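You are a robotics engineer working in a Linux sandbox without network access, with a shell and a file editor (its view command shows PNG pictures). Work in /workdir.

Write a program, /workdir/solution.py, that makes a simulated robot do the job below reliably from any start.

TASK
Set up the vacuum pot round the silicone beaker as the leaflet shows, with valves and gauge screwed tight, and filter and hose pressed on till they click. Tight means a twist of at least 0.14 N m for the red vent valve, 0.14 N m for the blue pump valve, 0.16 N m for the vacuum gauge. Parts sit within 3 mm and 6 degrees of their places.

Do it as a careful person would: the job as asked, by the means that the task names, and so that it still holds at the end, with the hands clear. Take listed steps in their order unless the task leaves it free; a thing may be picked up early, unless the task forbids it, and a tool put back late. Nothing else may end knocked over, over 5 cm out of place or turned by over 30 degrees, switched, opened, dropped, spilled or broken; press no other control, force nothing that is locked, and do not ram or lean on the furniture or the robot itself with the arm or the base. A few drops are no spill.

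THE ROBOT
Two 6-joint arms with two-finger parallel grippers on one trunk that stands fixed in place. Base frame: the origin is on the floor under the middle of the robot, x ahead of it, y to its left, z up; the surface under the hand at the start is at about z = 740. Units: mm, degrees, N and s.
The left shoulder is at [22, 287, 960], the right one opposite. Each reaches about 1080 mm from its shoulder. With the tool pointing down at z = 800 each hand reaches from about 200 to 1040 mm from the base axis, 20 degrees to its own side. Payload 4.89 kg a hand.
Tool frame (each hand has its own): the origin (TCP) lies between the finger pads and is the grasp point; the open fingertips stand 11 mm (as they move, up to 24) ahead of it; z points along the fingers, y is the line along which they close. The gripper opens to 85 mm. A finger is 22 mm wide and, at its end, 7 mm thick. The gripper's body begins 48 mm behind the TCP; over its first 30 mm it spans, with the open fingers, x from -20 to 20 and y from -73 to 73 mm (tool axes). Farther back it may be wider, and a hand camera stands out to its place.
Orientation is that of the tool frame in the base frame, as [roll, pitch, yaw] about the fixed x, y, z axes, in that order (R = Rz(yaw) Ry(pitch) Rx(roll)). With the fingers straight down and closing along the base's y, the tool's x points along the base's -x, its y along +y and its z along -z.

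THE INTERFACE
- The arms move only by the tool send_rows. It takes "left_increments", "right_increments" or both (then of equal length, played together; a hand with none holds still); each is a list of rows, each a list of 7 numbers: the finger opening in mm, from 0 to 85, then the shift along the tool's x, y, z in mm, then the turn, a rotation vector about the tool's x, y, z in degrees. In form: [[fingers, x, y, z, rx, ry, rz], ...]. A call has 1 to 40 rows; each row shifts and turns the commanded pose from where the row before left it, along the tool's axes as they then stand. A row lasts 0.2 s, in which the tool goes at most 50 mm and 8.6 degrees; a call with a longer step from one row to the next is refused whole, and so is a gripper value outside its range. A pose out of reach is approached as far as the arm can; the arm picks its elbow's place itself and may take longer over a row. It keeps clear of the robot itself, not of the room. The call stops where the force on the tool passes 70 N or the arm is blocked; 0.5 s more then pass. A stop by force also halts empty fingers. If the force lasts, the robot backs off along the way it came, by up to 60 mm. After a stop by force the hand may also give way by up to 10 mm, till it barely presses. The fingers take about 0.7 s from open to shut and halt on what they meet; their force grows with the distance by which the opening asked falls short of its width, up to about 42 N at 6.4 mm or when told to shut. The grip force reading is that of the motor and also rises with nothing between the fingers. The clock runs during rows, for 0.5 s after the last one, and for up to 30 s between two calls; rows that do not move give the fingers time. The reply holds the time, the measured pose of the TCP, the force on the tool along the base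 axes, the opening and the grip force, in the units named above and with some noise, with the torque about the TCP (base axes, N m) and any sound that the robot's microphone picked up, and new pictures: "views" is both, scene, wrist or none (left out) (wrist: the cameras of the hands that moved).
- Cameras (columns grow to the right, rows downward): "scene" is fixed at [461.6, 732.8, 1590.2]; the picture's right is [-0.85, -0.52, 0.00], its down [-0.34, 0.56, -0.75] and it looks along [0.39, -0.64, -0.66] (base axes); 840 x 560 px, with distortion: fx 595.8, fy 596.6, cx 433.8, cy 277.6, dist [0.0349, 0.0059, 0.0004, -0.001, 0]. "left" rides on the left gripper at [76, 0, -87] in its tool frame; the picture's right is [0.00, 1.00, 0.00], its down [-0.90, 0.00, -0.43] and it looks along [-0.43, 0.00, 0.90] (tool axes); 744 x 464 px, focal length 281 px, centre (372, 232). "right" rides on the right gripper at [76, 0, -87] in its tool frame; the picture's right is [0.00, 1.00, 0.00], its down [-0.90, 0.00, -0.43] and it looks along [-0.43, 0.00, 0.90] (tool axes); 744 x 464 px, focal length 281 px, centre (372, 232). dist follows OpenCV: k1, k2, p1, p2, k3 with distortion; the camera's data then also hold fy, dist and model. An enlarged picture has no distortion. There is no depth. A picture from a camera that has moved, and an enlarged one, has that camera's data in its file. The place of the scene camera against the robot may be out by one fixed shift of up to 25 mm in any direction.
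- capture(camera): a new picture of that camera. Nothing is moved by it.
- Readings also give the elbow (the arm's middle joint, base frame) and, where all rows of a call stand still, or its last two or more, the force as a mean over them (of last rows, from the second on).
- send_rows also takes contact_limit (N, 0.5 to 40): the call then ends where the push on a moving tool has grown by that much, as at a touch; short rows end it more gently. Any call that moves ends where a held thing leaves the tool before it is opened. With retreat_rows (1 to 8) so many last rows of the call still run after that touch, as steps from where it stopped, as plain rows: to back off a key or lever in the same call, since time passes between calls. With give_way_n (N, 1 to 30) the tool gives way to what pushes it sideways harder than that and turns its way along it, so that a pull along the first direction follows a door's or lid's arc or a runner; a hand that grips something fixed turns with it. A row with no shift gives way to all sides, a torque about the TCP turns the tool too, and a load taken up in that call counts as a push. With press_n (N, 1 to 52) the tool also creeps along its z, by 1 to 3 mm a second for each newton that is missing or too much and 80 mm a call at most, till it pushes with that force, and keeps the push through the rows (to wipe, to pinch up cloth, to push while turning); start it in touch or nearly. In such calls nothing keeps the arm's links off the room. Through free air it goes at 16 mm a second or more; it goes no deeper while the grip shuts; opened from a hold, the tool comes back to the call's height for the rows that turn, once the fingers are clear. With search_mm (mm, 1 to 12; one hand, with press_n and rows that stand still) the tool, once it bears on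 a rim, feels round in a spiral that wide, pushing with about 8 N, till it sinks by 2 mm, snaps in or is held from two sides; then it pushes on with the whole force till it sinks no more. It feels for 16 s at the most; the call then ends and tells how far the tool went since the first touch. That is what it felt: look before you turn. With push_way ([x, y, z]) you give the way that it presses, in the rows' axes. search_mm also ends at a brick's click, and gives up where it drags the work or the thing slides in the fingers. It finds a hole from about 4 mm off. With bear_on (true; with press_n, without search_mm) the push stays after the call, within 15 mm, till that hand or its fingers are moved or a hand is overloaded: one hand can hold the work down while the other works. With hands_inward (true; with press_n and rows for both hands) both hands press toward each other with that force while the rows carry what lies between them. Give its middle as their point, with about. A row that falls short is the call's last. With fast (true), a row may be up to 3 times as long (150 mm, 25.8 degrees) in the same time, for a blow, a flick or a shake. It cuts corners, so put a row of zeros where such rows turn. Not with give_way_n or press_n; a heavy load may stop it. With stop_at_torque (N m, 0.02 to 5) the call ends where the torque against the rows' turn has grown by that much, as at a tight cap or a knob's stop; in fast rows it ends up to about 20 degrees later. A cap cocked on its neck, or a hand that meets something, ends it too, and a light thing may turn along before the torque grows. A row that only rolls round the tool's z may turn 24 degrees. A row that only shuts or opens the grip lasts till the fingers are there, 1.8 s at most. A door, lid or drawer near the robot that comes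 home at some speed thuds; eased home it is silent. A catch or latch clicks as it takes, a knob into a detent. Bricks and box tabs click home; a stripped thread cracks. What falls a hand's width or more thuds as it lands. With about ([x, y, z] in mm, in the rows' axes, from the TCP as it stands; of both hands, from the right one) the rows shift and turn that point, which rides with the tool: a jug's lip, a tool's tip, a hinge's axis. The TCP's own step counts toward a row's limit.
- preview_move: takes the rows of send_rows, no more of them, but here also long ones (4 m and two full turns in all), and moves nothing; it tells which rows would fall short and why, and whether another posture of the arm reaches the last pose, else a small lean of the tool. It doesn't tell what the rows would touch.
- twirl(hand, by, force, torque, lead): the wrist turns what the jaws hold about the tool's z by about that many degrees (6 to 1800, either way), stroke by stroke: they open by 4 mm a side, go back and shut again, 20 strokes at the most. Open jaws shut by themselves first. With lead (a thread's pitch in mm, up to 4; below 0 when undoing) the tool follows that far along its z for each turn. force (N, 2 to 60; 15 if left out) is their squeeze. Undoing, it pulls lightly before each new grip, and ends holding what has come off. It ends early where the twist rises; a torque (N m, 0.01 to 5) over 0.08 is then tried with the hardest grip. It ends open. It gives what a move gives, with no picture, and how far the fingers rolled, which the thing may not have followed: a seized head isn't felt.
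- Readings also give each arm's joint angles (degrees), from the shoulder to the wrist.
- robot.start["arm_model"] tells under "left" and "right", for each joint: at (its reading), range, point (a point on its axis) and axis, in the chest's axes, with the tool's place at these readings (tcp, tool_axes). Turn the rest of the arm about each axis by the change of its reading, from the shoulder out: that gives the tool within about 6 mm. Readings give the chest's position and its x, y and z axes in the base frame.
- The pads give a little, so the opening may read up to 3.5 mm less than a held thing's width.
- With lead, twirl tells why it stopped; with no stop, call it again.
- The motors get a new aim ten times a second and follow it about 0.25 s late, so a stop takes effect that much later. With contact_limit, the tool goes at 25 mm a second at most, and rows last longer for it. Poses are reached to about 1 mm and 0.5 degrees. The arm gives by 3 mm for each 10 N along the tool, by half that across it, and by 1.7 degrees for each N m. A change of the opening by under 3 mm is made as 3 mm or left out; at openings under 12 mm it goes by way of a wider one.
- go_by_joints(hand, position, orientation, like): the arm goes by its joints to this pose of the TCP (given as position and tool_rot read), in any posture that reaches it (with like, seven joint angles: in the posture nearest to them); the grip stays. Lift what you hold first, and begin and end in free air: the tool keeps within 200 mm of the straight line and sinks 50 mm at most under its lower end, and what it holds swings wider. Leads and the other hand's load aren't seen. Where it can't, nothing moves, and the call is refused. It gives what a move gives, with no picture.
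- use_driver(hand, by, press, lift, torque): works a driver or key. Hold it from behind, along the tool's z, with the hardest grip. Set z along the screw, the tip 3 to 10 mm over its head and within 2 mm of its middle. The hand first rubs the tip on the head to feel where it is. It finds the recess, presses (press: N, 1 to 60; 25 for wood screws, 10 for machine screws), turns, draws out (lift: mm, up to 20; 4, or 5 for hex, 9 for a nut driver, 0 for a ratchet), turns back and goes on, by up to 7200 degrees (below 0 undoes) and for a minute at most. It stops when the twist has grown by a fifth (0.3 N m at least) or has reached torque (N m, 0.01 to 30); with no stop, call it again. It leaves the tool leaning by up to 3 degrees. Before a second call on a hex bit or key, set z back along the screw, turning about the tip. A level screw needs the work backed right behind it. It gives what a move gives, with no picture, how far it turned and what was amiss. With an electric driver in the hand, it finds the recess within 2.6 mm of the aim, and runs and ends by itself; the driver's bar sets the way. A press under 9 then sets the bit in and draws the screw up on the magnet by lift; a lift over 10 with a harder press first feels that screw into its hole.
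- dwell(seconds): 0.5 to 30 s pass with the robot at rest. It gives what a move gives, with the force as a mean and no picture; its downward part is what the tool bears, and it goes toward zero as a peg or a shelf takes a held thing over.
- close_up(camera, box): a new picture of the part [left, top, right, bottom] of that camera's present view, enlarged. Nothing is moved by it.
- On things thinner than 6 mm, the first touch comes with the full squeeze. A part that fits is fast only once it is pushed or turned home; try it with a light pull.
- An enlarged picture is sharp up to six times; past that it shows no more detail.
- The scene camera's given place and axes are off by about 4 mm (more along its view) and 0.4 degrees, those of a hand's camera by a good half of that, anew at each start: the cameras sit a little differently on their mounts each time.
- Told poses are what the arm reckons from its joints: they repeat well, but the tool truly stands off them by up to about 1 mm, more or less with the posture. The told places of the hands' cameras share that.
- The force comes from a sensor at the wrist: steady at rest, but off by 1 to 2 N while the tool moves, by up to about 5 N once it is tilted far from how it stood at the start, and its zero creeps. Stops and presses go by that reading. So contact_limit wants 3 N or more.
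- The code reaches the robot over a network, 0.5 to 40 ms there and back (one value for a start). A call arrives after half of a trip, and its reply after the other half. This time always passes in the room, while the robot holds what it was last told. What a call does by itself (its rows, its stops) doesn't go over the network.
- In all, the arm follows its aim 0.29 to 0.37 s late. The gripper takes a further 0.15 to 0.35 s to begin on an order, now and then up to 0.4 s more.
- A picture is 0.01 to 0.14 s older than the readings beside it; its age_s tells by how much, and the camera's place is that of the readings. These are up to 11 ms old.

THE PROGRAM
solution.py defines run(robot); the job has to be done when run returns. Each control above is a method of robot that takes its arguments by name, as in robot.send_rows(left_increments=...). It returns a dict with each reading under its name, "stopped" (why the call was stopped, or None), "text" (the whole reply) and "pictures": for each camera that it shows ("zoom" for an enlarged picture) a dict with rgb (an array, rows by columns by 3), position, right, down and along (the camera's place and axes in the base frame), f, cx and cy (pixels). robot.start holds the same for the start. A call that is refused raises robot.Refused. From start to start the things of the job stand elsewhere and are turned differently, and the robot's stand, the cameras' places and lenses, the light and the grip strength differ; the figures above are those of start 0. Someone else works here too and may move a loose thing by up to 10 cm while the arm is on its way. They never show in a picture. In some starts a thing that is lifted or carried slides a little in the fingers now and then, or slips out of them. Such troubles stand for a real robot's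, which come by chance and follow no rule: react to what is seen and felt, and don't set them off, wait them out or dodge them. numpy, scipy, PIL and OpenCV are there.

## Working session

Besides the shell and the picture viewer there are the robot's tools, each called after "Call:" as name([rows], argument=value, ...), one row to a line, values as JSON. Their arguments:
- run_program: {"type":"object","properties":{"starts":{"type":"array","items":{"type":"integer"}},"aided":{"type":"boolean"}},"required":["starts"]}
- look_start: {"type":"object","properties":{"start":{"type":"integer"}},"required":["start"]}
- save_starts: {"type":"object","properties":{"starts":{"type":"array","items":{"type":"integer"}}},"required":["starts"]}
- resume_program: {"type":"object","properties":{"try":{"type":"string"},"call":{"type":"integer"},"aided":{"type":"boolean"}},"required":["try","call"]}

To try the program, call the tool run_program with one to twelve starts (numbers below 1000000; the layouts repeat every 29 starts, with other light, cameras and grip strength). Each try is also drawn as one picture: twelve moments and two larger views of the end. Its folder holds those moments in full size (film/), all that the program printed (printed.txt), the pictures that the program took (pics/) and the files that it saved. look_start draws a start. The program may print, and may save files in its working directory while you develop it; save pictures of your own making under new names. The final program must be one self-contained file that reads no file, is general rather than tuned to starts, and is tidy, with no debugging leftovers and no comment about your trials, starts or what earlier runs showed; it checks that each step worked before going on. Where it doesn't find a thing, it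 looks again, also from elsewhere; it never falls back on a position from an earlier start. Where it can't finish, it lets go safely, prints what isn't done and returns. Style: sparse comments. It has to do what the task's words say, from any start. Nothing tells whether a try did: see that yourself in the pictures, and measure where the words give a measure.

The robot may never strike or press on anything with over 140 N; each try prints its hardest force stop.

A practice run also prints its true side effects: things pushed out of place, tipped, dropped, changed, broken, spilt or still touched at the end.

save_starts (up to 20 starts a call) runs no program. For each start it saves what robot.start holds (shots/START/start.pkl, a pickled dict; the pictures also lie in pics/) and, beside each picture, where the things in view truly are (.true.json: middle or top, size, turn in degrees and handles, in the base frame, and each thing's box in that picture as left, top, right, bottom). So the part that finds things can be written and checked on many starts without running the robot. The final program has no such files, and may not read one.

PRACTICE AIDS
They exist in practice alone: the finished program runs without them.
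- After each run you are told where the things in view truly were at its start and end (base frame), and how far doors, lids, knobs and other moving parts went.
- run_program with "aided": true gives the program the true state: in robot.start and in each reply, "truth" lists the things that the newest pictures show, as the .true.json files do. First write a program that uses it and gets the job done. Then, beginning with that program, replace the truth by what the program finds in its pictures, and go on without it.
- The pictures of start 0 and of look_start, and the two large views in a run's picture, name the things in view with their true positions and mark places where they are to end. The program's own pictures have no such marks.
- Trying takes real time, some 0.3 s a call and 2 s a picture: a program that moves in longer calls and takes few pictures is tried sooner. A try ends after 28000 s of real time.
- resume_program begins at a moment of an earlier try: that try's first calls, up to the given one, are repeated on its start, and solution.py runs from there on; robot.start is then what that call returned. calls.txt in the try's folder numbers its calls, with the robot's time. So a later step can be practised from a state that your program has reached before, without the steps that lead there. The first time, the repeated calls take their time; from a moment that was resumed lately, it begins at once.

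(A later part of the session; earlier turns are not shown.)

```bash
cd /workdir && cat src/f_*.py src/g_*.py
```

```text
# ---------------------------------------------------------------- what is known of the table

class Scene:
    def __init__(self):
        self.table = None
        self.poses, self.scores = {}, {}
        self.built, self.first_places, self.last_places = [], [], {}
        self.stack_lost = False
        self.tall, self.low, self.bare = NO_SPHERES, NO_SPHERES, None

    def things(self, without=(), least=0.0):
        return [(SHAPES[name], T) for name, T in self.poses.items() if name not in without and self.scores[name] >= least]

    def spheres(self, without=()):
        return np.vstack([self.tall] + [spheres_of(name, T) for name, T in self.poses.items() if name not in without])

    def sure_of(self, name):
        return self.scores.get(name, 0) >= SURE

    def seat(self, name):
        support, place = SEATS[name]
        return apply(self.poses[support], place)

    def lid_top(self):
        return self.poses["lid"][2, 3] + SHAPES["lid"][0].b[2]

    def note(self, name, fit):
        """Takes a part's new pose; what is built on it goes along."""
        for rider in self.built:
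            if SEATS[rider][0] == name:
                self.note(rider, Fit(fit.pose @ np.linalg.inv(self.poses[name]) @ self.poses[rider], self.scores[rider]))
        self.poses[name], self.scores[name] = fit.pose, fit.score

    def forget(self, name):
        self.last_places[name] = self.poses.pop(name)[:2, 3]
        del self.scores[name]

    def search(self, camera, view, name, level, others):
        """The best fit among the places in the view where the part may rest, each looked at closely."""
        allowed, filled = np.ones(GRID.shape[:2], bool), []
        if level == self.table:
            for solids, T in others:
                filled.append(([replace(solid, bore=solid.bore * (solid.bore > 75 > solid.b[2]), opaque=True) for solid in solids], T))
                if min(radius_of(name), max(solid.rb for solid in solids)) > 80:
                    allowed &= np.linalg.norm((GRID - T[:3, 3])[..., :2], axis=2) > 100
        elif radius_of(name) < 50:
            allowed &= np.linalg.norm((GRID - self.poses["lid"][:3, 3])[..., :2], axis=2) < radius_of("lid")
        if level == self.table and radius_of(name) < 50:
            seen, wood = top_view(view, level, [])
            allowed &= mean_within(wood, 50) > 0.3 * mean_within(seen, 50)
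        found = best([])
        for guesses in guesses_of(view, name, level, allowed):
            centre = np.mean([middle_of(name, T) for T in guesses], 0)
            if radius_of(name) > 80 or view.sees(np.array([[*centre[:2], level + 9]]), filled, hand=False)[0]:
                around = np.vstack([points_round(name, T, 8) for T in guesses])
                found = best([found, best_guess(camera.look(around), name, guesses, others)])
                if found.score >= CLEAR:
                    break
        return found

    def find(self, camera, view, names):
        """Searches the view for those of the parts that haven't shown clearly yet."""
        for name in names:
            if self.scores.get(name, 0) < CLEAR:
                fit = self.search(camera, view, name, self.table, self.things([name], 0.4))
                if "lid" in self.built and fit.score < CLEAR:
                    fit = best([fit, self.search(camera, view, name, self.lid_top(), self.things([name]))])
                if fit.score > max(LIKELY, self.scores.get(name, 0)):
                    self.note(name, fit)

    def measure_table(self, views):
        """Sets the table's height by how the large parts show from several places."""
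        fits = [fit_resting(views, name, self.poses[name], self.things([name]), rise=4)
                for name in ("pot", "gasket", "lid", "beaker") if name in self.poses]
        self.raise_table(np.median([fit.pose[2, 3] for fit in fits]) - self.table)

    def raise_table(self, rise):
        self.table += rise
        for name, T in self.poses.items():
            if not self.built or name not in ("pot", *self.built):
                self.poses[name] = shifted(T, rise * Z)


# ---------------------------------------------------------------- planning

STANDOFF, SHORT_STANDOFF = 50.0, 30.0
SWING = 8


@dataclass
class Hold:
    """Where along a part's axis the pads go, how low their tips reach, and the part's width there."""
    at: float
    floor: float
    width: float
    opening: float
    squeeze: float = 0.0


VALVE_STANDING, VALVE_LYING = Hold(27, 17, 26.8, 42), Hold(26, 2.5, 26.8, 42)
STANDING_HOLDS = {
    "beaker": Hold(70, 52, 55, 72, 50), "gasket": Hold(11, 4, 18, 36), "lid": Hold(27, 18.5, 31.4, 50),
    "red valve": VALVE_STANDING, "blue valve": VALVE_STANDING, "gauge": Hold(29, 21, 46.6, 62),
    "filter": Hold(12, 4, 18.7, 34), "coupler": Hold(20, 8, 18.7, 34)}
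LYING_HOLDS = {
    "red valve": VALVE_LYING, "blue valve": VALVE_LYING,
    "filter": Hold(13, 3, 18.7, 32), "coupler": Hold(9.3, 4, 18.7, 32)}


@dataclass
class Grasp:
    """The tool's pose in the part's resting frame."""
    tool: np.ndarray
    hold: Hold
    cost: float


@dataclass
class Plan:
    cost: float
    arm: Arm = None
    grasp: Grasp = None
    goal: np.ndarray = None
    final: bool = True


def pinch(R, point, floor, width):
    """The tool's pose with the pads' middle through point and their lowest corner at the height floor."""
    depth = (point[2] - floor - 11 * abs(R[2, 0])) / -R[2, 2]
    return pose(R, point + (depth - fingertip(width)) * R[:, 2])


def grasps_of(name, T):
    if stands(T):
        hold = STANDING_HOLDS[name]
        directions = range(0, 360, 180 if name == "coupler" else 15)
        for towards, lean, offset in product(directions, (0, 15, 30), (88, -88) if name == "gasket" else (0,)):
            point = hold.at * Z + offset * heading(towards + 90)
            yield Grasp(pinch(leaning(towards, lean), point, hold.floor, hold.width), hold, lean / 25)
        return
    across, size = LYING_HOLDS[name], height_of(name)
    lengthways = Hold(size / 2, across.floor, size, size + 16)
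    for towards, lean, high in product((0, 180, 90, -90), (0, 15, 30, 45), (True, False)):
        hold = lengthways if towards % 180 else across
        if lean or high:
            point = hold.at * X - 18 * (1 / np.cos(np.radians(lean)) - 1) * heading(towards)
            tool = pinch(leaning(towards, lean, high), point, hold.floor - radius_of(name), hold.width)
            cost = (hold is lengthways) + (45 - lean) / 90
            yield Grasp(tool, hold, cost)
            yield Grasp(tool, replace(hold, opening=hold.width + 7), cost + 1.5)


class Planner:
    def __init__(self, scene, arms):
        self.scene, self.arms = scene, arms
        self.failed = []

    def room(self, arm, without=()):
        other = next(each for each in self.arms if each is not arm)
        return Room(self.scene.table, np.vstack([self.scene.spheres(without), other.spheres(other.parking)]))

    def effort(self, arm, tools, room, opening, lift, standoff=STANDOFF):
        """The cost of working at each of these poses; inf where the arm can't."""
        needed = tools, backed(tools, standoff / 2), backed(tools, standoff), shifted(tools, lift * Z)
        cost = sum(map(arm.strain, needed)) / 4
        for T in needed:
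            left = np.isfinite(cost)
            if left.any():
                gap = arm.clearance(T[left], room, opening, tips_to_table=20)
                cost[left] += np.where(gap > 1.0, 2 / gap.clip(1.0, 25), np.inf)
        return cost

    def clutter_cost(self, tool, opening):
        """How much hose or other low things lie under the fingers."""
        local = apply(np.linalg.inv(tool), self.scene.low[:, :3])
        local = local[np.linalg.norm(local, axis=1) < 150]
        local[:, 1] = abs(local[:, 1])
        boxes = hand_boxes(opening)
        gaps = box_distance(local[:, None], boxes[:, 0], boxes[:, 1]).min(1)
        return min(6.0, 0.6 * ramp(-gaps, -5, 0).sum())

    def picks(self, name, T):
        """Ways to take the part from this pose, the best first."""
        grasps, found = list(grasps_of(name, T)), []
        for arm in self.arms:
            room = self.room(arm, [name])
            for opening in {grasp.hold.opening for grasp in grasps}:
                group = [grasp for grasp in grasps if grasp.hold.opening == opening]
                tools = resting(T) @ np.array([grasp.tool for grasp in group])
                for grasp, tool, cost in zip(group, tools, self.effort(arm, tools, room, opening, 70)):
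                    if np.isfinite(cost):
                        tried = sum(length((tool - other)[:3] * [40, 40, 40, 1]) < 25 for other in self.failed)
                        found.append(Plan(cost + grasp.cost + 3 * tried + self.clutter_cost(tool, opening), arm, grasp))
        return sorted(found, key=lambda plan: plan.cost)

    def goal_for(self, arm, name, start, T, opening, goals, costs, bound=np.inf):
        """The best of the goals for a part that is at T when the tool is at start."""
        tools = goals @ np.linalg.inv(T) @ start
        costs = costs + np.linalg.norm(turn_vector(tools[:, :3, :3] @ start[:3, :3].T), axis=1) / 360
        camera_height = tools[:, 2, :3] @ CAMERA_PLACE
        left = np.flatnonzero((costs < bound) & (tools[:, 2, 2] < 0.1) & (camera_height > -5))
        if not len(left):
            return np.inf, None
        costs = costs[left] + self.effort(arm, tools[left], self.room(arm, [name]), opening, hover_of(name))
        return costs.min(), goals[left[costs.argmin()]]

    def move(self, name, T, goals, costs, bound=np.inf):
        """The best way to bring the part from T to one of the goals."""
        chosen = Plan(bound)
        for pick in self.picks(name, T):
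            cost, goal = self.goal_for(pick.arm, name, resting(T) @ pick.grasp.tool, T, pick.grasp.hold.opening,
                                       goals, costs + pick.cost, chosen.cost)
            if cost < chosen.cost:
                chosen = replace(pick, cost=cost, goal=goal)
        return chosen

    def seats(self, name):
        """The poses in which the part may go on, and what speaks against each."""
        yaws = np.arange(0.0, 360, 15)
        costs = 0 * yaws
        if name == "lid":
            handles = azimuth(self.scene.poses["pot"][:3, 0]) + np.array([0, 180])
            yaws = handles[np.argsort(abs(wrap(handles + 110)))[:1]]
            costs = np.zeros(1)
        elif name == "coupler":
            costs = 1.0 * (yaws > 0) + abs(wrap(yaws)) / 90
            yaws = yaws + barb_direction(self.scene)
        return upright(self.scene.seat(name), yaws), costs

    def free_spots(self, name):
        """Bare places on the table among the things, each with room round it."""
        scene = self.scene
        spheres = scene.spheres([name])
        points = np.float32([T[:2, 3] for T in scene.poses.values()] + scene.first_places)
        cells = np.zeros(GRID.shape[:2], np.uint8)
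        cv2.fillConvexPoly(cells, cv2.convexHull(np.int32((points - GRID[0, 0, :2]) / CELL)[:, ::-1].copy()), 1)
        free = np.uint8(scene.bare)
        for x, y, _, radius in spheres:
            cv2.circle(free, (round((y - GRID[0, 0, 1]) / CELL), round((x - GRID[0, 0, 0]) / CELL)), round(radius / CELL), 0, -1)
        spare = CELL * cv2.distanceTransform(free, cv2.DIST_L2, 5) * cv2.erode(cells, disc(24)) - max(radius_of(name), height_of(name) / 2)
        reach = np.min([np.linalg.norm((GRID - arm.base)[..., :2], axis=2) for arm in self.arms], 0)
        away = np.linalg.norm((GRID - scene.poses[name][:3, 3])[..., :2], axis=2)
        values = np.where(spare > 8, 200 + spare.clip(0, 50) - 0.2 * (reach - 700).clip(0) - 0.1 * away, 0)
        return peaks(values, scene.table, 0, 8, apart=80)

    @staticmethod
    def put_downs(name, T, spot):
        """Poses at a spot on the table for a part that rests as in T."""
        turned = upright((0 if stands(T) else radius_of(name)) * Z, np.arange(0.0, 360, 45)) @ shifted(T, -T[:3, 3])
        return shifted(turned, spot - turned[:, :3, 2] * [1, 1, 0] * height_of(name) / 2)

    def bring(self, name):
        """A plan that brings the part to its seat or, failing that, to a better place on the table."""
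        T, seats = self.scene.poses[name], self.seats(name)
        chosen, detour = self.move(name, T, *seats), 4.0
        for spot in self.free_spots(name) if chosen.cost > detour + 2 else ():
            for goal in self.put_downs(name, T, spot):
                first = self.move(name, T, goal[None], np.array([detour]), chosen.cost)
                if first.arm:
                    total = first.cost + self.move(name, goal, *seats, min(3 * detour, chosen.cost - first.cost)).cost
                    if total < chosen.cost - 0.01:
                        chosen = replace(first, cost=total, final=False)
            if chosen.cost < detour + 4:
                break
        if not chosen.arm:
            raise Trouble(f"no way to take the {name}")
        return chosen

    def stroke(self, name, tool_at, opening, counts):
        """The arm and its best run of clear poses clockwise round the part, as from the part's foot."""
        runs, round_axis = [], upright(0 * Z, np.arange(0.0, -720, -SWING))
        for arm, lean in product(self.arms, (0, 12, 25)):
            tools = round_axis @ tool_at(lean)
            cost = self.effort(arm, shifted(tools, self.scene.poses[name][:3, 3]), self.room(arm, [name]), opening, 10, SHORT_STANDOFF)
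            cost += 0.3 * arm.parked + lean / 8
            for count in counts:
                means = np.convolve(cost, np.ones(count), "valid") / count
                first = means.argmin()
                runs.append((means[first] + counts[0] / count, arm, tools[first:first + count]))
        cost, arm, tools = min(runs, key=lambda run: run[0])
        if not np.isfinite(cost):
            raise Trouble(f"no way to get at the {name}")
        return arm, tools


def hover_of(name):
    return 125.0 if name == "beaker" else 70.0


def barb_direction(scene):
    return azimuth(scene.poses["lid"][:3, 0]) + 90
```

```bash
cd /workdir && cat src/h_*.py
```

```text
# ---------------------------------------------------------------- the job

SURVEY_HEIGHT = 1290.0
VIEWPOINTS = [(740, 460), (740, 230), (740, -30), (740, -260), (820, -130), (650, -130), (650, 110), (820, 110), (680, 350)]
PITCH = 1.35
TWISTS = {"red valve": 0.2, "blue valve": 0.2, "gauge": 0.22}
PUSH_FITS = ("filter", "coupler")
# Heights of a part's foot over its seat: when it is just set on, and when it has missed.
LANDINGS = {"beaker": (0, 9.5), "gasket": (0, 7), "lid": (0, 7), "red valve": (4.2, 7.8), "blue valve": (4.2, 7.8),
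            "gauge": (4.2, 7.8), "filter": (3, 14), "coupler": (3, 14)}
# How far off the middle a small part surely comes to stand on top of its stud or nipple.
BESIDE = {"red valve": 3.5, "blue valve": 3.5, "gauge": 3.5, "filter": 7, "coupler": 7}


@dataclass
class Held:
    name: str
    arm: Arm
    hold: Hold
    in_hand: np.ndarray
    origin: np.ndarray
    shown: np.ndarray = None

    @property
    def pose(self):
        return self.arm.pose @ self.in_hand

    def tool_for(self, T):
        return T @ np.linalg.inv(self.in_hand)

    def fit(self, view, T):
        """Fits the part with the freedom that it has between the pads."""
        tool = self.arm.pose
        across = tool[:3, 1]
        along = unit(np.cross(across, T[:3, 2])) if abs(across @ T[:3, 2]) < 0.7 else tool[:3, 0]
        frame, pivot = np.c_[along, across, np.cross(along, across)], apply(tool, (fingertip(self.hold.width) - 7) * Z)
        droop = 2 if self.name == "gasket" else 0.5

        def fitted(T, play):
            return fit_solids([view], SHAPES[self.name], T, [play, 0.5, play, droop, 1.5 * play, 2], frame, pivot=pivot)

        near, far = fitted(fitted(T, 1.2).pose, 1.2), fitted(fitted(T, 5).pose, 1.2)
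        return far if far.score > near.score + 0.04 else near


def distance_between(name, A, B):
    marks = np.array([0 * Z, height_of(name) * Z, 30 * X if name in ("pot", "lid", "coupler") else 0 * X])
    return np.linalg.norm(apply(A, marks) - apply(B, marks), axis=1).max()


class Job:
    def __init__(self, robot):
        self.arms = [Arm(robot, "left"), Arm(robot, "right")]
        self.cameras = {arm: Camera(arm) for arm in self.arms}
        self.scene = Scene()
        self.planner = Planner(self.scene, self.arms)
        self.held, self.done = None, []

    # -------- moving

    def route(self, arm, goal):
        other = self.other(arm)
        if self.scene.bare is None:
            return arm.route(goal, Room(SURVEY_HEIGHT - 280, other.spheres(other.aim)))
        return arm.route(goal, Room(self.scene.table, np.vstack([self.scene.spheres(), other.spheres(other.aim)])))

    def other(self, arm):
        return self.arms[1 - self.arms.index(arm)]

    def run_path(self, arm, path):
        if path is None:
            raise Trouble(f"no clear way for the {arm.name} arm")
        if not arm.play(path):
            raise Trouble(f"the {arm.name} arm stopped: {arm.reply['stopped']}")
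        arm.settle()

    def park(self, arm):
        if not arm.parked:
            self.run_path(arm, self.route(arm, arm.parking))

    def go(self, arm, goal):
        self.park(self.other(arm))
        self.run_path(arm, self.route(arm, goal))

    def let_go(self, arm, opening, standoff=STANDOFF):
        arm.grip(opening)
        arm.load, self.held = NO_SPHERES, None
        arm.line(backed(arm.aim, standoff), 12)
        arm.settle()

    # -------- looking

    def look_down(self, arm, eye, like):
        """Brings the empty hand's camera to eye, looking straight down, with the hand turned about as given."""
        self.park(self.other(arm))
        turns = np.array([leaning(towards, 25) for towards in range(0, 360, 15)])
        tools = pose(turns, eye - turns @ CAMERA_PLACE)
        costs = arm.strain(tools) + np.linalg.norm(turn_vector(turns @ like[:3, :3].T), axis=1) / 60
        for i in np.argsort(costs)[:min(4, np.isfinite(costs).sum())]:
            path = self.route(arm, tools[i])
            if path is not None:
                self.run_path(arm, path)
                return True
        return False

    def view_from(self, x, y):
        arm = self.arms[0 if y > 100 else 1]
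        arm.opening, camera = 85.0, self.cameras[arm]
        if not self.look_down(arm, np.array([x, y, SURVEY_HEIGHT]), arm.parking):
            return camera, None
        if not camera.calibrated:
            camera.calibrate()
        return camera, camera.look()

    def survey(self):
        """Finds the table, the parts and what else is in the way."""
        scene, views = self.scene, []
        for count, (x, y) in enumerate(2 * VIEWPOINTS):
            if count >= 4 and all(map(scene.sure_of, SHAPES)) or count >= len(VIEWPOINTS) and len(scene.poses) == len(SHAPES):
                break
            camera, view = self.view_from(x, y)
            if view is not None:
                views.append(view)
                scene.table = scene.table or table_height(camera, view)
                if scene.table:
                    scene.find(camera, view, SHAPES)
        if "pot" not in scene.poses:
            raise Trouble("the pot wasn't found")
        scene.measure_table(views)
        scene.first_places = [T[:2, 3] for T in scene.poses.values()]
        scene.tall, scene.low, scene.bare = clutter_of(views, scene.table, scene.things(), scene.poses["pot"][0, 3])

    def seek(self, name):
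        """Looks for a lost part from above, first where it was last."""
        scene = self.scene
        last = scene.last_places.get(name, scene.poses["pot"][:2, 3])
        for x, y in sorted(VIEWPOINTS, key=lambda place: length(last - place)):
            camera, view = self.view_from(x, y)
            if view is not None:
                scene.find(camera, view, [name])
            if scene.sure_of(name):
                return
        if name not in scene.poses:
            raise Lost(f"the {name} wasn't found")

    def locate(self, arm, name):
        """Looks closely at a loose part before it is taken."""
        scene, camera = self.scene, self.cameras[arm]
        expected, others = scene.poses[name], scene.things([name])
        view = camera.look(points_round(name, expected, 12))
        rise = 2.0 if radius_of(name) > 25 else 0.5
        fit = fit_resting([view], name, fit_resting([view], name, expected, others, rise=rise).pose, others, shift=2, rise=rise)
        if fit.score < SURE:
            fit = best([fit, scene.search(camera, camera.look(), name, scene.table, others)])
        if fit.score < LIKELY:
            scene.forget(name)
            raise Moved(f"the {name} is gone from its place")
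        if radius_of(name) > 25 and fit.score > SURE:
            scene.raise_table(np.clip(0.7 * (fit.pose[2, 3] - scene.table), -3, 3))
        scene.note(name, fit)
        if distance_between(name, expected, fit.pose) > 9:
            raise Moved(f"the {name} has moved")
        return fit.pose

    def see_held(self, view):
        """Follows the part if it has slid in the fingers since it last showed."""
        held = self.held
        before = held.arm.pose @ held.shown
        fit = held.fit(view, before)
        if fit.score < LIKELY:
            raise Trouble(f"the {held.name} doesn't show as it should in the fingers")
        points = SPHERES[held.name][:, :3]
        old, new = apply(before, points), apply(fit.pose, points)
        slide = np.linalg.norm(view.project(new) - view.project(old), axis=1) * view.depth(old) / view.focal
        if slide[view.sees(old, hand=False)].max(initial=0) > 1.0:
            shown = np.linalg.inv(held.arm.pose) @ fit.pose
            held.in_hand, held.shown = shown @ np.linalg.inv(held.shown) @ held.in_hand, shown
            held.arm.load = spheres_of(held.name, held.in_hand)

    def see_support(self, name, views):
        """Measures where the part's seat is."""
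        scene, (support, place) = self.scene, SEATS[name]
        in_view = [(SHAPES[self.held.name], self.held.pose)] if self.held else []
        base = "lid" if name in PUSH_FITS else support
        if name == "lid" and self.held:
            fit = fit_solids(views, GASKET_UNDER_LID, scene.poses[base], [3, 3, 0.5, 0, 0, 0], others=in_view)
            fit.score *= 1.4
        else:
            fit = fit_resting(views, base, scene.poses[base], scene.things([base]) + in_view, shift=3, rise=1)
        if fit.score < 0.3:
            return False
        scene.note(base, fit)
        if base == "lid":
            T = scene.poses[support]
            near = [solid for solid in SHAPES[support] if length((solid.a - place)[:2]) < 1 and solid.rb < 30]
            fit = fit_solids(views, near, T, [0.7, 0.7, 0.5, 0, 0, 0], others=scene.things([support]) + in_view)
            if fit.score > LIKELY:
                scene.note(support, fit)
        return True

    def find_stack(self, camera, view):
        """Searches the view for the pot, by what lies on top of it."""
        scene = self.scene
        top = next(name for name in ("lid", "gasket", "pot") if name == "pot" or name in scene.built)
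        old = scene.poses[top]
        in_view = [(SHAPES[self.held.name], self.held.pose)] if self.held else []
        fit = scene.search(camera, view, top, old[2, 3], in_view)
        if fit.score < LIKELY:
            return False
        scene.note("pot", Fit(fit.pose @ np.linalg.inv(old) @ scene.poses["pot"], fit.score))
        if top == "gasket":
            guesses = [upright(scene.poses["pot"][:3, 3], yaw) for yaw in range(0, 180, 4)]
            scene.poses["pot"] = best_guess(view, "pot", guesses, scene.things(["pot"]) + in_view).pose
        return True

    def seek_stack(self):
        for x, y in sorted(VIEWPOINTS, key=lambda place: length(self.scene.poses["pot"][:2, 3] - place)):
            camera, view = self.view_from(x, y)
            if view is not None and self.find_stack(camera, view):
                return
        raise Lost("the pot wasn't found")

    def inspect(self, name, views):
        """Checks that the part sits on its seat, and notes it as built if so."""
        scene, (rest, missed) = self.scene, LANDINGS[name]
        if not self.see_support(name, views):
            raise Trouble(f"what the {name} sits on doesn't show")
        seat, others = scene.seat(name), scene.things([name])
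        tilt = 1.5 if radius_of(name) > 80 else 3
        fit = fit_solids(views, SHAPES[name], scene.poses[name], [2, 2, 2.5, tilt, tilt, 4], others=others)
        offset, slant = fit.pose[:3, 3] - seat, angle_between(fit.pose[:3, 2], Z)
        sits = fit.score > 0.3 and length(offset[:2]) < 4 and offset[2] < (rest + missed) / 2 + 1 and slant < 1.2 * tilt + 0.2
        if name in scene.built:
            scene.built.remove(name)
        if not sits:
            scene.note(name, fit) if fit.score > LIKELY else scene.forget(name)
            raise Trouble(f"the {name} doesn't sit right")
        height = np.clip(offset[2], 0, rest)
        level = upright(np.r_[middle_of(name, fit.pose)[:2], seat[2] + height], azimuth(fit.pose[:3, 0]))
        scene.note(name, fit_resting(views, name, level, others, shift=1))
        scene.built.append(name)

    # -------- handling

    def take(self, name, plan):
        scene, arm, hold = self.scene, plan.arm, plan.grasp.hold
        arm.opening = hold.opening
        self.go(arm, backed(resting(scene.poses[name]) @ plan.grasp.tool, STANDOFF))
        T = self.locate(arm, name)
        tool = resting(T) @ plan.grasp.tool
        self.planner.failed.append(tool)
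        self.reach(arm, tool)
        if not -4 < arm.grip(hold.squeeze) - hold.width < 2.5:
            self.let_go(arm, hold.opening)
            raise Trouble(f"the grip on the {name} has the wrong width")
        view = self.cameras[arm].look(points_round(name, T, 12))
        fit = fit_resting([view], name, T, shift=2, rise=0.2)
        T = fit.pose if fit.score > LIKELY else T
        self.held = Held(name, arm, hold, np.linalg.inv(arm.pose) @ T, T)
        self.held.shown = np.linalg.inv(arm.pose) @ self.held.fit(view, T).pose
        arm.load = spheres_of(name, self.held.in_hand)
        scene.forget(name)
        arm.line(shifted(arm.aim, 30 * Z), 8)
        self.check_grip()

    def reach(self, arm, tool):
        """Goes in along the fingers, feeling for anything in the way."""
        start = arm.aim
        stops = [start, backed(tool, length((start - tool)[:3, 3]) - 8), backed(tool, 12), tool]
        arm.play(np.concatenate([between(A, B, step, 3) for A, B, step in zip(stops, stops[1:], (4, 4, 2))]), contact_limit=6)
        if length((arm.pose - tool)[:3, 3]) > 3:
            arm.line(stops[1], 12)
            raise Trouble("something is in the fingers' way")

    def check_grip(self):
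        if not self.holding():
            raise Trouble(f"the {self.held.name} has left the fingers")

    def holding(self):
        held = self.held
        return held.arm.width > held.hold.width - 4 and "left the tool" not in held.arm.reply["text"]

    def carry(self, T):
        self.go(self.held.arm, self.held.tool_for(T))
        self.check_grip()

    def lower(self, T, limit=4.5):
        """Lowers the held part towards T till it bears; tells how far above T it is then."""
        self.held.arm.line(self.held.tool_for(T), 1.2, contact_limit=limit)
        self.check_grip()
        return self.held.pose[2, 3] - T[2, 3]

    def put_down(self, goal):
        held, scene = self.held, self.scene
        self.carry(shifted(goal, 30 * Z))
        self.see_held(self.cameras[held.arm].look(points_round(held.name, held.pose, 12)))
        held.arm.line(held.tool_for(shifted(goal, 8 * Z)), 4, contact_limit=6)
        self.lower(shifted(goal, -5 * Z))
        scene.note(held.name, Fit(goal, SURE))
        self.let_go(held.arm, held.hold.opening)

    def hover(self, name, goal):
        """Brings the held part just over its seat, by sight. Returns its pose on the seat."""
        held, scene = self.held, self.scene
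        arm, camera = held.arm, self.cameras[held.arm]
        for _ in range(3):
            self.carry(shifted(goal, hover_of(name) * Z))
            views = [camera.look()]
            self.see_held(views[0])
            if self.see_support(name, views):
                break
            if not self.find_stack(camera, views[0]):
                scene.stack_lost = True
                raise Trouble("the pot is gone from its place")
            cost, goal = self.planner.goal_for(arm, name, arm.pose, held.pose, held.hold.opening, *self.planner.seats(name))
            if not np.isfinite(cost):
                raise Trouble(f"no way to put the {name} on")
        else:
            raise Trouble(f"what the {name} goes on doesn't show")
        goal = pose(goal[:3, :3], scene.seat(name))
        arm.line(held.tool_for(shifted(goal, (hover_of(name) - 10) * Z)), 5)
        if not arm.line(held.tool_for(shifted(goal, (LANDINGS[name][1] + 9) * Z)), 5, contact_limit=8):
            raise Trouble(f"the {name} has met something on its way down")
        arm.settle()
        views.append(camera.look(np.vstack([points_round(name, T, 15) for T in (held.pose, goal)])))
        self.see_held(views[1])
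        self.see_support(name, views)
        return pose(goal[:3, :3], scene.seat(name))

    def touch(self, T, above, below):
        """Brings the held part over T and lowers it till it bears; tells its height over T."""
        arm, start = self.held.arm, self.held.tool_for(shifted(T, above * Z))
        clear = shifted(arm.aim, max(0, start[2, 3] - arm.aim[2, 3]) * Z)
        arm.play(np.concatenate([between(arm.aim, clear, 3, 3), between(clear, start, 3, 3)]))
        return self.lower(shifted(T, -below * Z)) - below

    def set_on(self, name, goal):
        """Lowers the held part onto its seat, feeling round if it misses."""
        rest, missed = LANDINGS[name]
        goal = self.hover(name, goal)
        sight = azimuth(goal[:3, 3] - apply(self.held.arm.pose, CAMERA_PLACE))
        along, across, drop = heading(sight), heading(sight + 90), missed - rest
        if name in BESIDE:
            missed = self.touch(shifted(goal, BESIDE[name] * across), missed + 9, 6)
        spacing = 1.3 if name in TWISTS else 2.2
        for i, j in sorted(product(range(-3, 4), repeat=2), key=lambda step: np.hypot(step[0] + 0.1, 1.6 * step[1]))[:21]:
            if self.touch(shifted(goal, spacing * (i * along + j * across)), missed + 4, drop + 5 - missed) < missed - 0.55 * drop:
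                return
        raise Trouble(f"the {name} doesn't go on")

    def put_on(self, name):
        """Takes the part from the table and leaves it on its seat."""
        scene = self.scene
        if name not in scene.poses:
            self.seek(name)
        plan = self.planner.bring(name)
        self.take(name, plan)
        if not plan.final:
            self.put_down(plan.goal)
            self.planner.failed.pop()
            raise Moved(f"the {name} now lies where it is easier to take")
        arm, held = plan.arm, self.held
        self.set_on(name, plan.goal)
        if name in PUSH_FITS:
            arm.sounds = ""
            arm.line(shifted(arm.aim, -12 * Z), 1.0, contact_limit=25)
            if self.clicked(arm):
                self.done.append(name)
        scene.note(name, Fit(upright(scene.seat(name) + LANDINGS[name][0] * Z, azimuth(held.pose[:3, 0])), SURE))
        scene.built.append(name)
        self.let_go(arm, held.hold.opening)
        if name not in TWISTS:
            views = [self.cameras[arm].look()]
            if self.look_down(arm, scene.seat(name) + (height_of(name) + 190) * Z, arm.aim):
                views.append(self.cameras[arm].look(points_round("pot", shifted(scene.poses["pot"], 90 * Z), 10)))
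            self.inspect(name, views)

    @staticmethod
    def clicked(arm):
        return "snap" in arm.sounds or "click" in arm.sounds

    def press(self, name):
        """Pushes the part home with the shut fingertips."""
        top = height_of(name) * Z

        def tool_at(lean):
            R = leaning(0, lean)
            return pose(R, top - R @ [-8 * (lean > 0), 0, fingertip(0)])

        arm, (tool,) = self.planner.stroke(name, tool_at, 0, [1])
        arm.opening = 0.0
        self.go(arm, shifted(tool, self.scene.poses[name][:3, 3] + 40 * Z))
        self.inspect(name, [self.cameras[arm].look()])
        tool = shifted(tool, self.scene.poses[name][:3, 3])
        arm.line(shifted(tool, 8 * Z), 8)
        arm.sounds = ""
        arm.line(shifted(tool, -18 * Z), 1.0, contact_limit=38)
        arm.line(shifted(tool, 40 * Z), 8)
        if not self.clicked(arm):
            raise Trouble(f"the {name} hasn't clicked")

    def screw(self, name):
        """Turns the part down, stroke by stroke, till the wrist feels the twist asked for."""
        scene, hold = self.scene, STANDING_HOLDS[name]
        arm, tools = self.planner.stroke(name, lambda lean: pinch(leaning(0, lean), hold.at * Z, hold.floor, hold.width),
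                                         hold.opening, [31, 25, 19, 13, 7])
        arm.opening, views = hold.opening, []
        for tool in tools[[min(22, len(tools) - 1), 0]]:
            self.go(arm, backed(shifted(tool, scene.poses[name][:3, 3]), SHORT_STANDOFF))
            views.append(self.cameras[arm].look(points_round(name, scene.poses[name], 35)))
        self.inspect(name, views)
        foot, lowest = scene.poses[name][:3, 3].copy(), scene.seat(name)[2] - 1
        self.reach(arm, shifted(tools[0], foot))
        sink = PITCH * SWING / 360 * np.arange(len(tools))[:, None] * Z
        for _ in range(0, 2000, SWING * (len(tools) - 1)):
            if abs(arm.grip(0) - hold.width) > 3:
                self.let_go(arm, hold.opening, SHORT_STANDOFF)
                raise Trouble(f"the grip on the {name} has the wrong width")
            arm.rest()
            zero = arm.reading("wrist_torque")[2]
            stroke = shifted(tools, foot - sink)
            ran = arm.play(stroke[1:], stop_at_torque=0.08)
            tight = self.tighten(arm, name, foot, zero, ran)
            foot[2] = max(lowest, foot[2] + arm.aim[2, 3] - stroke[0, 2, 3])
            if tight:
                scene.poses[name] = upright(np.r_[foot[:2], scene.seat(name)[2]])
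                return self.let_go(arm, hold.opening, SHORT_STANDOFF)
            arm.grip(hold.opening)
            back = shifted(tools, foot)
            reached = np.linalg.norm((back - arm.aim)[:, :3, :3], axis=(1, 2)).argmin()
            rolls = angle_between(tools[0, :3, 2], -Z) < 1
            arm.play(np.concatenate([back[reached:0:-2 if rolls else -1], back[:1]]))
        self.let_go(arm, hold.opening, SHORT_STANDOFF)
        raise Trouble(f"the {name} doesn't get tight")

    def tighten(self, arm, name, foot, zero, ran):
        """Goes on in small steps while the twist is high; tells whether it has reached its aim."""
        for _ in range(30):
            arm.rest()
            twist = arm.reading("wrist_torque")[2] - zero
            if twist >= TWISTS[name]:
                return True
            step = about(foot, -np.clip(60 * (TWISTS[name] - twist), 2, 5) * Z) @ arm.aim
            if twist < 0.07 and ran or not arm.follows(np.array([arm.aim, step])) or not arm.play(step[None]):
                break
        return False

    # -------- the steps

    def recover(self):
        """Empties the hand after a mishap."""
        held, scene = self.held, self.scene
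        if held and not self.holding():
            scene.last_places[held.name] = held.pose[:2, 3]
            held.arm.load, self.held = NO_SPHERES, None
        elif held:
            held.arm.line(shifted(held.arm.aim, 20 * Z), 6)
            self.put_down(held.origin)
        if scene.stack_lost:
            self.seek_stack()
            scene.stack_lost = False

    def mount(self, name):
        failures = 0
        while name not in self.done:
            try:
                self.recover()
                if name not in self.scene.built:
                    self.put_on(name)
                if name in TWISTS:
                    self.screw(name)
                elif name in PUSH_FITS and name not in self.done:
                    self.press(name)
                self.done.append(name)
            except Trouble as trouble:
                print(f"{name}: {trouble}")
                failures += trouble.weight
                if failures > 12:
                    raise

    def finish(self):
        """Lets go of anything held and takes the hands away."""
        try:
            self.recover()
        except Trouble:
            if self.held:
                self.held.arm.line(shifted(self.held.arm.aim, -300 * Z), 3, contact_limit=5)
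                self.let_go(self.held.arm, self.held.hold.opening)
        for arm in self.arms:
            try:
                self.park(arm)
            except Trouble:
                arm.line(backed(arm.aim, STANDOFF), 10, contact_limit=10)


def run(robot):
    job = Job(robot)
    try:
        job.survey()
        for name in SEATS:
            job.mount(name)
    except (Trouble, robot.Refused) as trouble:
        print(f"Stopped, as {trouble}. Not done: {', '.join(name for name in SEATS if name not in job.done)}.")
    job.finish()
```

```bash
cd /workdir && cat dev/trace.py dev/tr.sh dev/ed.py dev/lib.py dev/pics.py mk.sh && ls runs | tail -8 && ls runs/029_start92 && cat dev/t_held.py
```

```text
# ---- development trace
import time as _time, traceback as _tb, pickle as _pk
np.set_printoptions(precision=1, suppress=True, linewidth=220)
_NAMES={'pot':'vacuum pot','beaker':'silicone beaker','gasket':'rubber gasket','lid':'acrylic lid','red valve':'red vent valve','blue valve':'blue pump valve','gauge':'vacuum gauge','filter':'air filter','coupler':'blue hose coupler'}
class _R:
    def __init__(s,r): s.r=r; s.start=r.start; s.Refused=r.Refused; s.n=0; s.t=0; s.truth={}; s.f=open('trace.txt','w')
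    def log(s,*a): print('[%d %.0f]'%(s.n,s.t),*a,file=s.f,flush=True)
    def __getattr__(s,k):
        def call(**kw):
            r=getattr(s.r,k)(**kw); s.n+=1; s.t=r.get('clock',s.t)
            for t in r.get('truth',None) or []: s.truth[t['name']]=t
            x=[(l[:17]+' touch' if 'as much as was asked' in l else l[:110]) for l in r['text'].split('\n') if k=='send_rows' and not l.startswith(('left_','right_','clock','chest')) and 'joints allow' not in l]
            x=[l for l in x if not l.endswith('touch') or 'contact_limit' not in kw or kw['contact_limit']>5]
            if x:
                a='left' if 'left_increments' in kw else 'right'; s.log('    >',a,x,'F',np.array(r[a+'_wrist_force']),'w',r[a+'_gripper_width'])
            return r
        return call
def _d(name,T):
    t=_rob.truth.get(_NAMES[name]); m=middle_of(name,T)
    return '%s %s yaw %.0f tilt %.1f'%(name,np.r_[m[:2],T[2,3]],azimuth(T[:3,0 if stands(T) else 2]),angle_between(T[:3,2],Z))+(' TRUE %s %s y%s t%s'%(t['centre'][:2],t['foot_top_z'][0],t['yaw'],t['tilt']) if t else '')
def _wrap(cls,name,after=None,before=None):
    f=getattr(cls,name)
    def g(self,*a,**k):
        b=before(self,*a,**k) if before else None
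        try: r=f(self,*a,**k)
        except Trouble as e: _rob.log('  !!',name,e); raise
        if after: after(self,r,b,*a,**k)
        return r
    setattr(cls,name,g)
_last=[None]; _views=[]
_fs=fit_solids
def fit_solids(*a,**k):
    r=_fs(*a,**k); _last.append(r.score); return r
def _sc(n): return ' '.join('%.2f'%x for x in _last[n:])
def _n(self,*a,**k): return len(_last)
def _tool(t): return 'lean %.0f tw %.0f %s'%(angle_between(t[:3,2],-Z),azimuth(-t[:3,2]) if t[2,2]>-.999 else azimuth(-t[:3,0]),'hi' if t[2,0]>=-1e-6 else 'lo')
def _plan(self,p,b,name):
    T=self.scene.poses[name]; a=resting(T)@p.grasp.tool
    _rob.log('PLAN',name,'' if p.final else 'SHUNT %s'%p.goal[:3,3],p.arm.name,'%.1f'%p.cost,'w',p.grasp.hold.width,p.grasp.hold.opening,'pick',_tool(a),'place',_tool(p.goal@np.linalg.inv(T)@a),'yaw %.0f'%azimuth(p.goal[:3,0]))
_wrap(Planner,'bring',_plan)
_wrap(Planner,'stroke',lambda s,r,b,name,*a:_rob.log('STROKE',name,r[0].name,len(r[1]),_tool(r[1][0])))
def _survey(s,r,b):
    _rob.log('table %.1f'%s.scene.table,[ (c.calibrated,apply(c.mount_error,CAMERA_PLACE)-CAMERA_PLACE) for c in s.cameras.values()])
    for n,T in s.scene.poses.items(): _rob.log('  %.2f'%s.scene.scores[n],_d(n,T))
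    _pk.dump(s.scene.__dict__,open('scene.pkl','wb'))
_wrap(Job,'survey',_survey)
_wrap(Job,'locate',lambda s,r,b,arm,name:_rob.log('  locate',_sc(b[0]),'by',(r-b[1])[:3,3],_d(name,r)),lambda s,arm,name:(len(_last),s.scene.poses[name]))
_wrap(Job,'take',lambda s,r,b,name,plan:_rob.log('  took %.2f'%_last[-5],'shown',_hf[0],'w',s.held.arm.width,_d(name,s.held.origin),'F',s.held.arm.reading('wrist_force')))
_hf=[None]
_wrap(Held,'fit',lambda s,r,b,v,T:_hf.__setitem__(0,'%.2f %s %.1f'%(r.score,(r.pose-T)[:3,3]@s.arm.pose[:3,:3],angle_between(r.pose[:3,2],T[:3,2]))))
_wrap(Job,'see_held',lambda s,r,b,v:_rob.log('  held',_hf[0],'' if s.held.in_hand is b else 'SLID',_d(s.held.name,s.held.pose)),lambda s,v:s.held.in_hand)
_wrap(Job,'see_support',lambda s,r,b,name,v:_rob.log('  support',r,_sc(b[0]),'by',s.scene.seat(name)-b[1],'seat',s.scene.seat(name),_d(SEATS[name][0],s.scene.poses[SEATS[name][0]])),lambda s,name,v:(len(_last),s.scene.seat(name)))
def _low(s,r,b,T,*a):
    h=s.held; _rob.log('  lower',h.pose[:3,3]-(s.scene.seat(h.name) if SEATS[h.name][0] in s.scene.poses else 0),'F',h.arm.reading('wrist_force')-b)
_wrap(Job,'lower',_low,lambda s,*a:s.held.arm.reading('wrist_force'))
_wrap(Job,'inspect',lambda s,r,b,name,v:_rob.log('  inspect',_sc(b),'off',s.scene.poses[name][:3,3]-s.scene.seat(name),_d(name,s.scene.poses[name])),_n)
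_wrap(Job,'tighten',lambda s,r,b,arm,name,foot,zero,ran:_rob.log('  stroke',ran,r,'zero %.2f twist %.2f'%(zero,arm.reading('wrist_torque')[2]-zero),'F',arm.reading('wrist_force'),'w',arm.width,'z %.1f'%(foot[2]-s.scene.seat(name)[2])))
for _k in ('seek','seek_stack','put_down','press','find_stack'): _wrap(Job,_k,lambda s,r,b,*a,_k=_k:_rob.log('  ok',_k,r))
_wrap(Job,'mount',lambda s,r,b,name:_rob.log('DONE',name,'cpu %.0f'%_time.process_time()))
_wrap(Job,'put_on'); _wrap(Job,'screw')
_wrap(Arm,'settle',lambda s,r,b:(_rob.log('    drift',(s.pose-b)[:3,3],turn_vector(s.pose[:3,:3]@b[:3,:3].T)) if length((s.pose-b)[:3,3])>3 else 0),lambda s:s.aim)
_wrap(Job,'reach',lambda s,r,b,arm,tool:length((arm.pose-tool)[:3,3])>1.2 and _rob.log('  reached',(arm.pose-tool)[:3,3]))
_lk=Camera.look
def _look(self,points=None):
    v=_lk(self,points); _views.append(dict(call=_rob.n,tool=v.tool,opening=v.opening,err=self.mount_error,tint=self.tint)); _pk.dump(_views,open('views.pkl','wb')); return v
Camera.look=_look
_run=run
def run(robot):
    global _rob
    _rob=_R(robot)
    try: _run(_rob)
    except Exception: _rob.log(_tb.format_exc()); raise
    _rob.log('END cpu %.0f'%_time.process_time())
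#!/bin/sh
# tr.sh RUN from to
sed -n "/$2/,/${3:-^END}/p" runs/$1/trace.txt | grep -v '!! take\|!! screw\|!! mount\|ok put_down\|!! seek' | sed 's/ support True/ sup/; s/stopped in row/row/; s/(right hand): //; s/(left hand): //; s/; the commanded.*on[e]*'"'"'//; s/ tilt 0.0//; s/\.0,/,/g; s/\.0\]/]/g; s/\.0 t/ t/; s/  */ /g' | cut -c1-170 | awk '/ lower /{printf "%s",substr($0,index($0,"lower")+5,index($0," F ")-index($0,"lower")-5); n=1; next} {if(n)print ""; n=0; print}' | grep -v "stroke True False"
def sub(f,a,b,n=1):
    import glob
    f=glob.glob('/workdir/src/%s_*.py'%f)[0] if len(f)==1 else f
    s=open(f).read(); assert s.count(a)>=1,(f,a); assert n==0 or s.count(a)==1,('many',f,a); open(f,'w').write(s.replace(a,b))
import sys,glob,time; sys.path.insert(0,'/workdir/dev')
from data import *
for f in sorted(glob.glob('/workdir/src/[a-h]_*.py')): exec(compile(open(f).read(),f,'exec'))
np.set_printoptions(precision=2, suppress=True, linewidth=200)
NAMES={'pot':'vacuum pot','beaker':'silicone beaker','gasket':'rubber gasket','lid':'acrylic lid','red valve':'red vent valve','blue valve':'blue pump valve','gauge':'vacuum gauge','filter':'air filter','coupler':'blue hose coupler'}
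def tint_of(m):
    im=load(m['file'])['rgb'].astype('f4'); return np.median(chroma(im[20:240,260:500]).reshape(-1,2),0)
def mkview(m,tint,shift=np.eye(4)): return View(load(m['file']),m['T'],m['w'],shift,tint)
def draw(view,pts,k=1,im=None,col=(0,255,0),gain=1.):
    if im is None: im=cv2.resize(np.clip(view.rgb*gain,0,255).astype('u1'),None,fx=k,fy=k,interpolation=cv2.INTER_CUBIC)
    for p in (view.project(pts)+.5)*k-.5: cv2.circle(im,(int(p[0]*16),int(p[1]*16)),14,col,-1,cv2.LINE_AA,4)
    return im
def run_views(d):
    ms=shots(d); err={}; tint={}
    for m in ms:
        if m['label']=='fingers' and m['arm'] not in err: err[m['arm']]=mount_error_of(mkview(m,np.zeros(2)))[0]
        if m['label'][0] in 'LR' and m['arm'] not in tint: tint[m['arm']]=tint_of(m)
    for m in ms: m['view']=mkview(m,tint[m['arm']],err[m['arm']])
    return ms
def crop(view,P,half,size=400,gain=1.,pts=None):
    c=view.project(P); k=size/(2*half*view.focal/view.depth(P))
    M=np.array([[k,0,size/2-k*c[0]],[0,k,size/2-k*c[1]]])
    im=cv2.warpAffine(np.clip(view.rgb*gain,0,255).astype('u1'),M,(size,size),flags=cv2.INTER_CUBIC)
    if pts is not None:
        for p in view.project(pts)*k+M[:,2]: cv2.circle(im,(int(p[0]*16),int(p[1]*16)),16,(0,255,0),-1,cv2.LINE_AA,4)
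    return im
def survey_views(d):
    ms=shots(d); err={}; tint={}; V={}
    for m in ms:
        if m['label']=='fingers': err[m['arm']]=mount_error_of(mkview(m,np.zeros(2)))[0]
        if m['label'] in('L1','R1'): tint[m['arm']]=tint_of(m)
    for m in ms:
        if m['label'][0] in 'LR':
            v=V[m['label']]=mkview(m,tint[m['arm']],err[m['arm']]); c=load(m['file']); k=744/232
            big=cv2.resize(c['rgb'],(int(744*k),int(464*k)),interpolation=cv2.INTER_CUBIC)
            for t in ms:
                if t['label']=='tile'+m['label']:
                    z=load(t['file']); x0,y0=[int(round(b*k)) for b in t['box'][:2]]; big[y0:y0+464,x0:x0+744]=z['rgb']
            v.big=big; v.pic=c; v.args=(m['T'],m['w'],err[m['arm']],tint[m['arm']])
    return V,ms[-1]['truth']
def fake_zoom(v,P,half):
    k=744/232; u=v.project(P)+.5; h=half*v.focal/v.depth(P); x0,y0=(max(0,int((q-h)*k)) for q in u); x1,y1=(int((q+h)*k) for q in u)
    c=dict(v.pic); c.update(rgb=v.big[y0:y1,x0:x1],f=c['f']*k,cx=c['cx']*k-x0,cy=c['cy']*k-y0); return View(c,*v.args)

def mount_error_of(view):
    fit = best(fit_edges([view], pad_edges, shifted(view.tool, start), view.eye + start, [5, 5, 5, 0.3, 0.3, 0.3]) for start in 2.5 * np.array(list(product((-1, 1), repeat=3))))
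    return np.linalg.inv(fit.pose) @ view.tool, fit.score
class FakeCam:
    def __init__(s,v): s.v=v; s.n=0
    def look(s,points=None):
        if points is None: return s.v
        s.n+=1; v=s.v; k=744/232; p=(v.project(points)+.5).clip(0,[744,464]); x0,y0=((p.min(0)-8).clip(0)*k).astype(int); x1,y1=((p.max(0)+8)*k).astype(int)
        c=dict(v.pic); c.update(rgb=v.big[y0:y1,x0:x1],f=c['f']*k,cx=c['cx']*k-x0,cy=c['cy']*k-y0); return View(c,*v.args)
def run_dir(s): return sorted(glob.glob('/workdir/runs/*_start%s'%s))[-1] if '_' not in str(s) else glob.glob('/workdir/runs/%s*'%s)[0]
def pic_of(d,call):
    cs=[m['call'] for m in pickle.load(open(run_dir(d)+'/views.pkl','rb'))]
    return sorted(glob.glob(run_dir(d)+'/pics/*_zoom.png'),key=lambda f:int(f.split('/')[-1].split('_')[0]))[cs.index(call)]
def view_of(d,call):
    m=[m for m in pickle.load(open(run_dir(d)+'/views.pkl','rb')) if m['call']==call][0]
    return View(load(pic_of(d,call)),m['tool'],m['opening'],m['err'],m['tint'])
from lib import *
ims=[]; d=None
for a in sys.argv[2:]:
    if ':' in a: d,a=a.split(':')
    im=load(pic_of(d,int(a)))['rgb']; cv2.putText(im,f'{d}:{a}',(5,20),0,.7,(255,255,0),2); ims.append(im)
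c=int(sys.argv[1]); k=min(1,1500/744/c); sheet([cv2.resize(i,None,fx=k,fy=k,interpolation=cv2.INTER_AREA) for i in ims],c)
#!/bin/sh
cd /workdir; cat src/[a-h]_*.py > solution.py; [ "$1" = clean ] || cat dev/trace.py $2 >> solution.py; python -m py_compile solution.py && wc -l solution.py
027_start87
027_start88
028_start88
028_start89
029_start88
029_start89
029_start92
029_start94
calls.txt
film
film.png
pics
printed.txt
scene.pkl
solution.py
trace.txt
views.pkl
import sys,re; sys.path.insert(0,'/workdir/dev')
from lib import *
def cases(runs):
    out=[]
    for d in runs:
        calls=[m['call'] for m in pickle.load(open(run_dir(d)+'/views.pkl','rb'))]; cur=None
        for l in open(run_dir(d)+'/trace.txt'):
            m=re.search(r'^\[(\d+) .*?(took|held) .*?(beaker|gasket|lid|red valve|blue valve|gauge|filter|coupler) \[([^\]]*)\] yaw (\S+) tilt (\S+) TRUE \[(\S+), (\S+)\] (\S+) y(\S+) t(\d+)',l)
            if not m: continue
            c=int(m[1]); name=m[3]; p=np.array(m[4].split(),float); yaw,tilt=float(m[5]),float(m[6]); tr=np.array([m[7],m[8],m[9]],float)
            if m[2]=='took':
                c=max(x for x in calls if x<=c); w=float(re.search(r' w (\S+)',l)[1])
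                if tilt<45: Ts=[upright(p,yaw)]
                else: Ts=[lying(p-heading(yaw)*height_of(name)/2,yaw)@upright(0*Z,r) for r in ((90,-90) if name=='coupler' else (0,))]
                cur=dict(d=d,name=name,call=c,Ts=Ts,w=w,views=[]); out.append(cur)
            elif cur and cur['name']==name: cur['views'].append((c,tr,int(m[11])))
    return out
class A: pass
def held_for(name,v,w):
    a=A(); a.pose=v.tool; return Held(name,a,Hold(0,0,w,0),None,None)
def err(name,T,tr):
    m=middle_of(name,T)
    if name=='coupler': m=m+5.5*T[:3,0]
    return np.r_[m[:2]-tr[:2],T[2,3]-tr[2] if stands(T) else np.nan]
if __name__=='__main__':
  np.set_printoptions(precision=1)
  for c in cases(['029_start88','029_start89','029_start92','029_start94']):
    name=c['name']
    if name not in sys.argv[1].replace('_',' '): continue
    v0=view_of(c['d'],c['call']); T=best(fit_resting([v0],name,T,shift=1,rise=.1) for T in c['Ts']).pose
    f0=held_for(name,v0,c['w']).fit(v0,T); prior=np.linalg.inv(v0.tool)@T; shown=np.linalg.inv(v0.tool)@f0.pose
    for call,tr,tilt in c['views'][:2]:
        v=view_of(c['d'],call); h=held_for(name,v,c['w'])
        P=v.tool@prior; still=fit_solids([v],SHAPES[name],v.tool@shown,[.25,.25,.25,.3,.3,.3]); f=h.fit(v,v.tool@shown)
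        D=f.pose@np.linalg.inv(shown)@prior
        print(c['d'][-2:],call,name[:6],'ang %2.0f'%min(90,angle_between(v.eye-middle_of(name,P),P[:3,2])),'s0 %.2f'%f0.score,'prior err',err(name,P,tr),'t%d'%tilt,'still %.2f free %.2f'%(still.score,f.score),'err',err(name,D,tr),'rot %.1f'%angle_between(D[:3,2],P[:3,2]))
```

```bash
cd /workdir && ls; ls start0 start0/pics; ls v | head -30; ls shots | wc -l
```

```text
__pycache__
dev
mk.sh
pics
runs
shots
solution.py
src
start0
v
start0:
pics

start0/pics:
000_left.json
000_left.png
000_right.json
000_right.png
000_scene.json
000_scene.png
a.png
b.png
m0.png
m1.png
m2.png
m3.png
o1
o2
scene58.pkl
scene59.pkl
scene60.pkl
scene61.pkl
scene62.pkl
scene63.pkl
scene64.pkl
scene65.pkl
scene66.pkl
scene67.pkl
scene68.pkl
scene69.pkl
29
```

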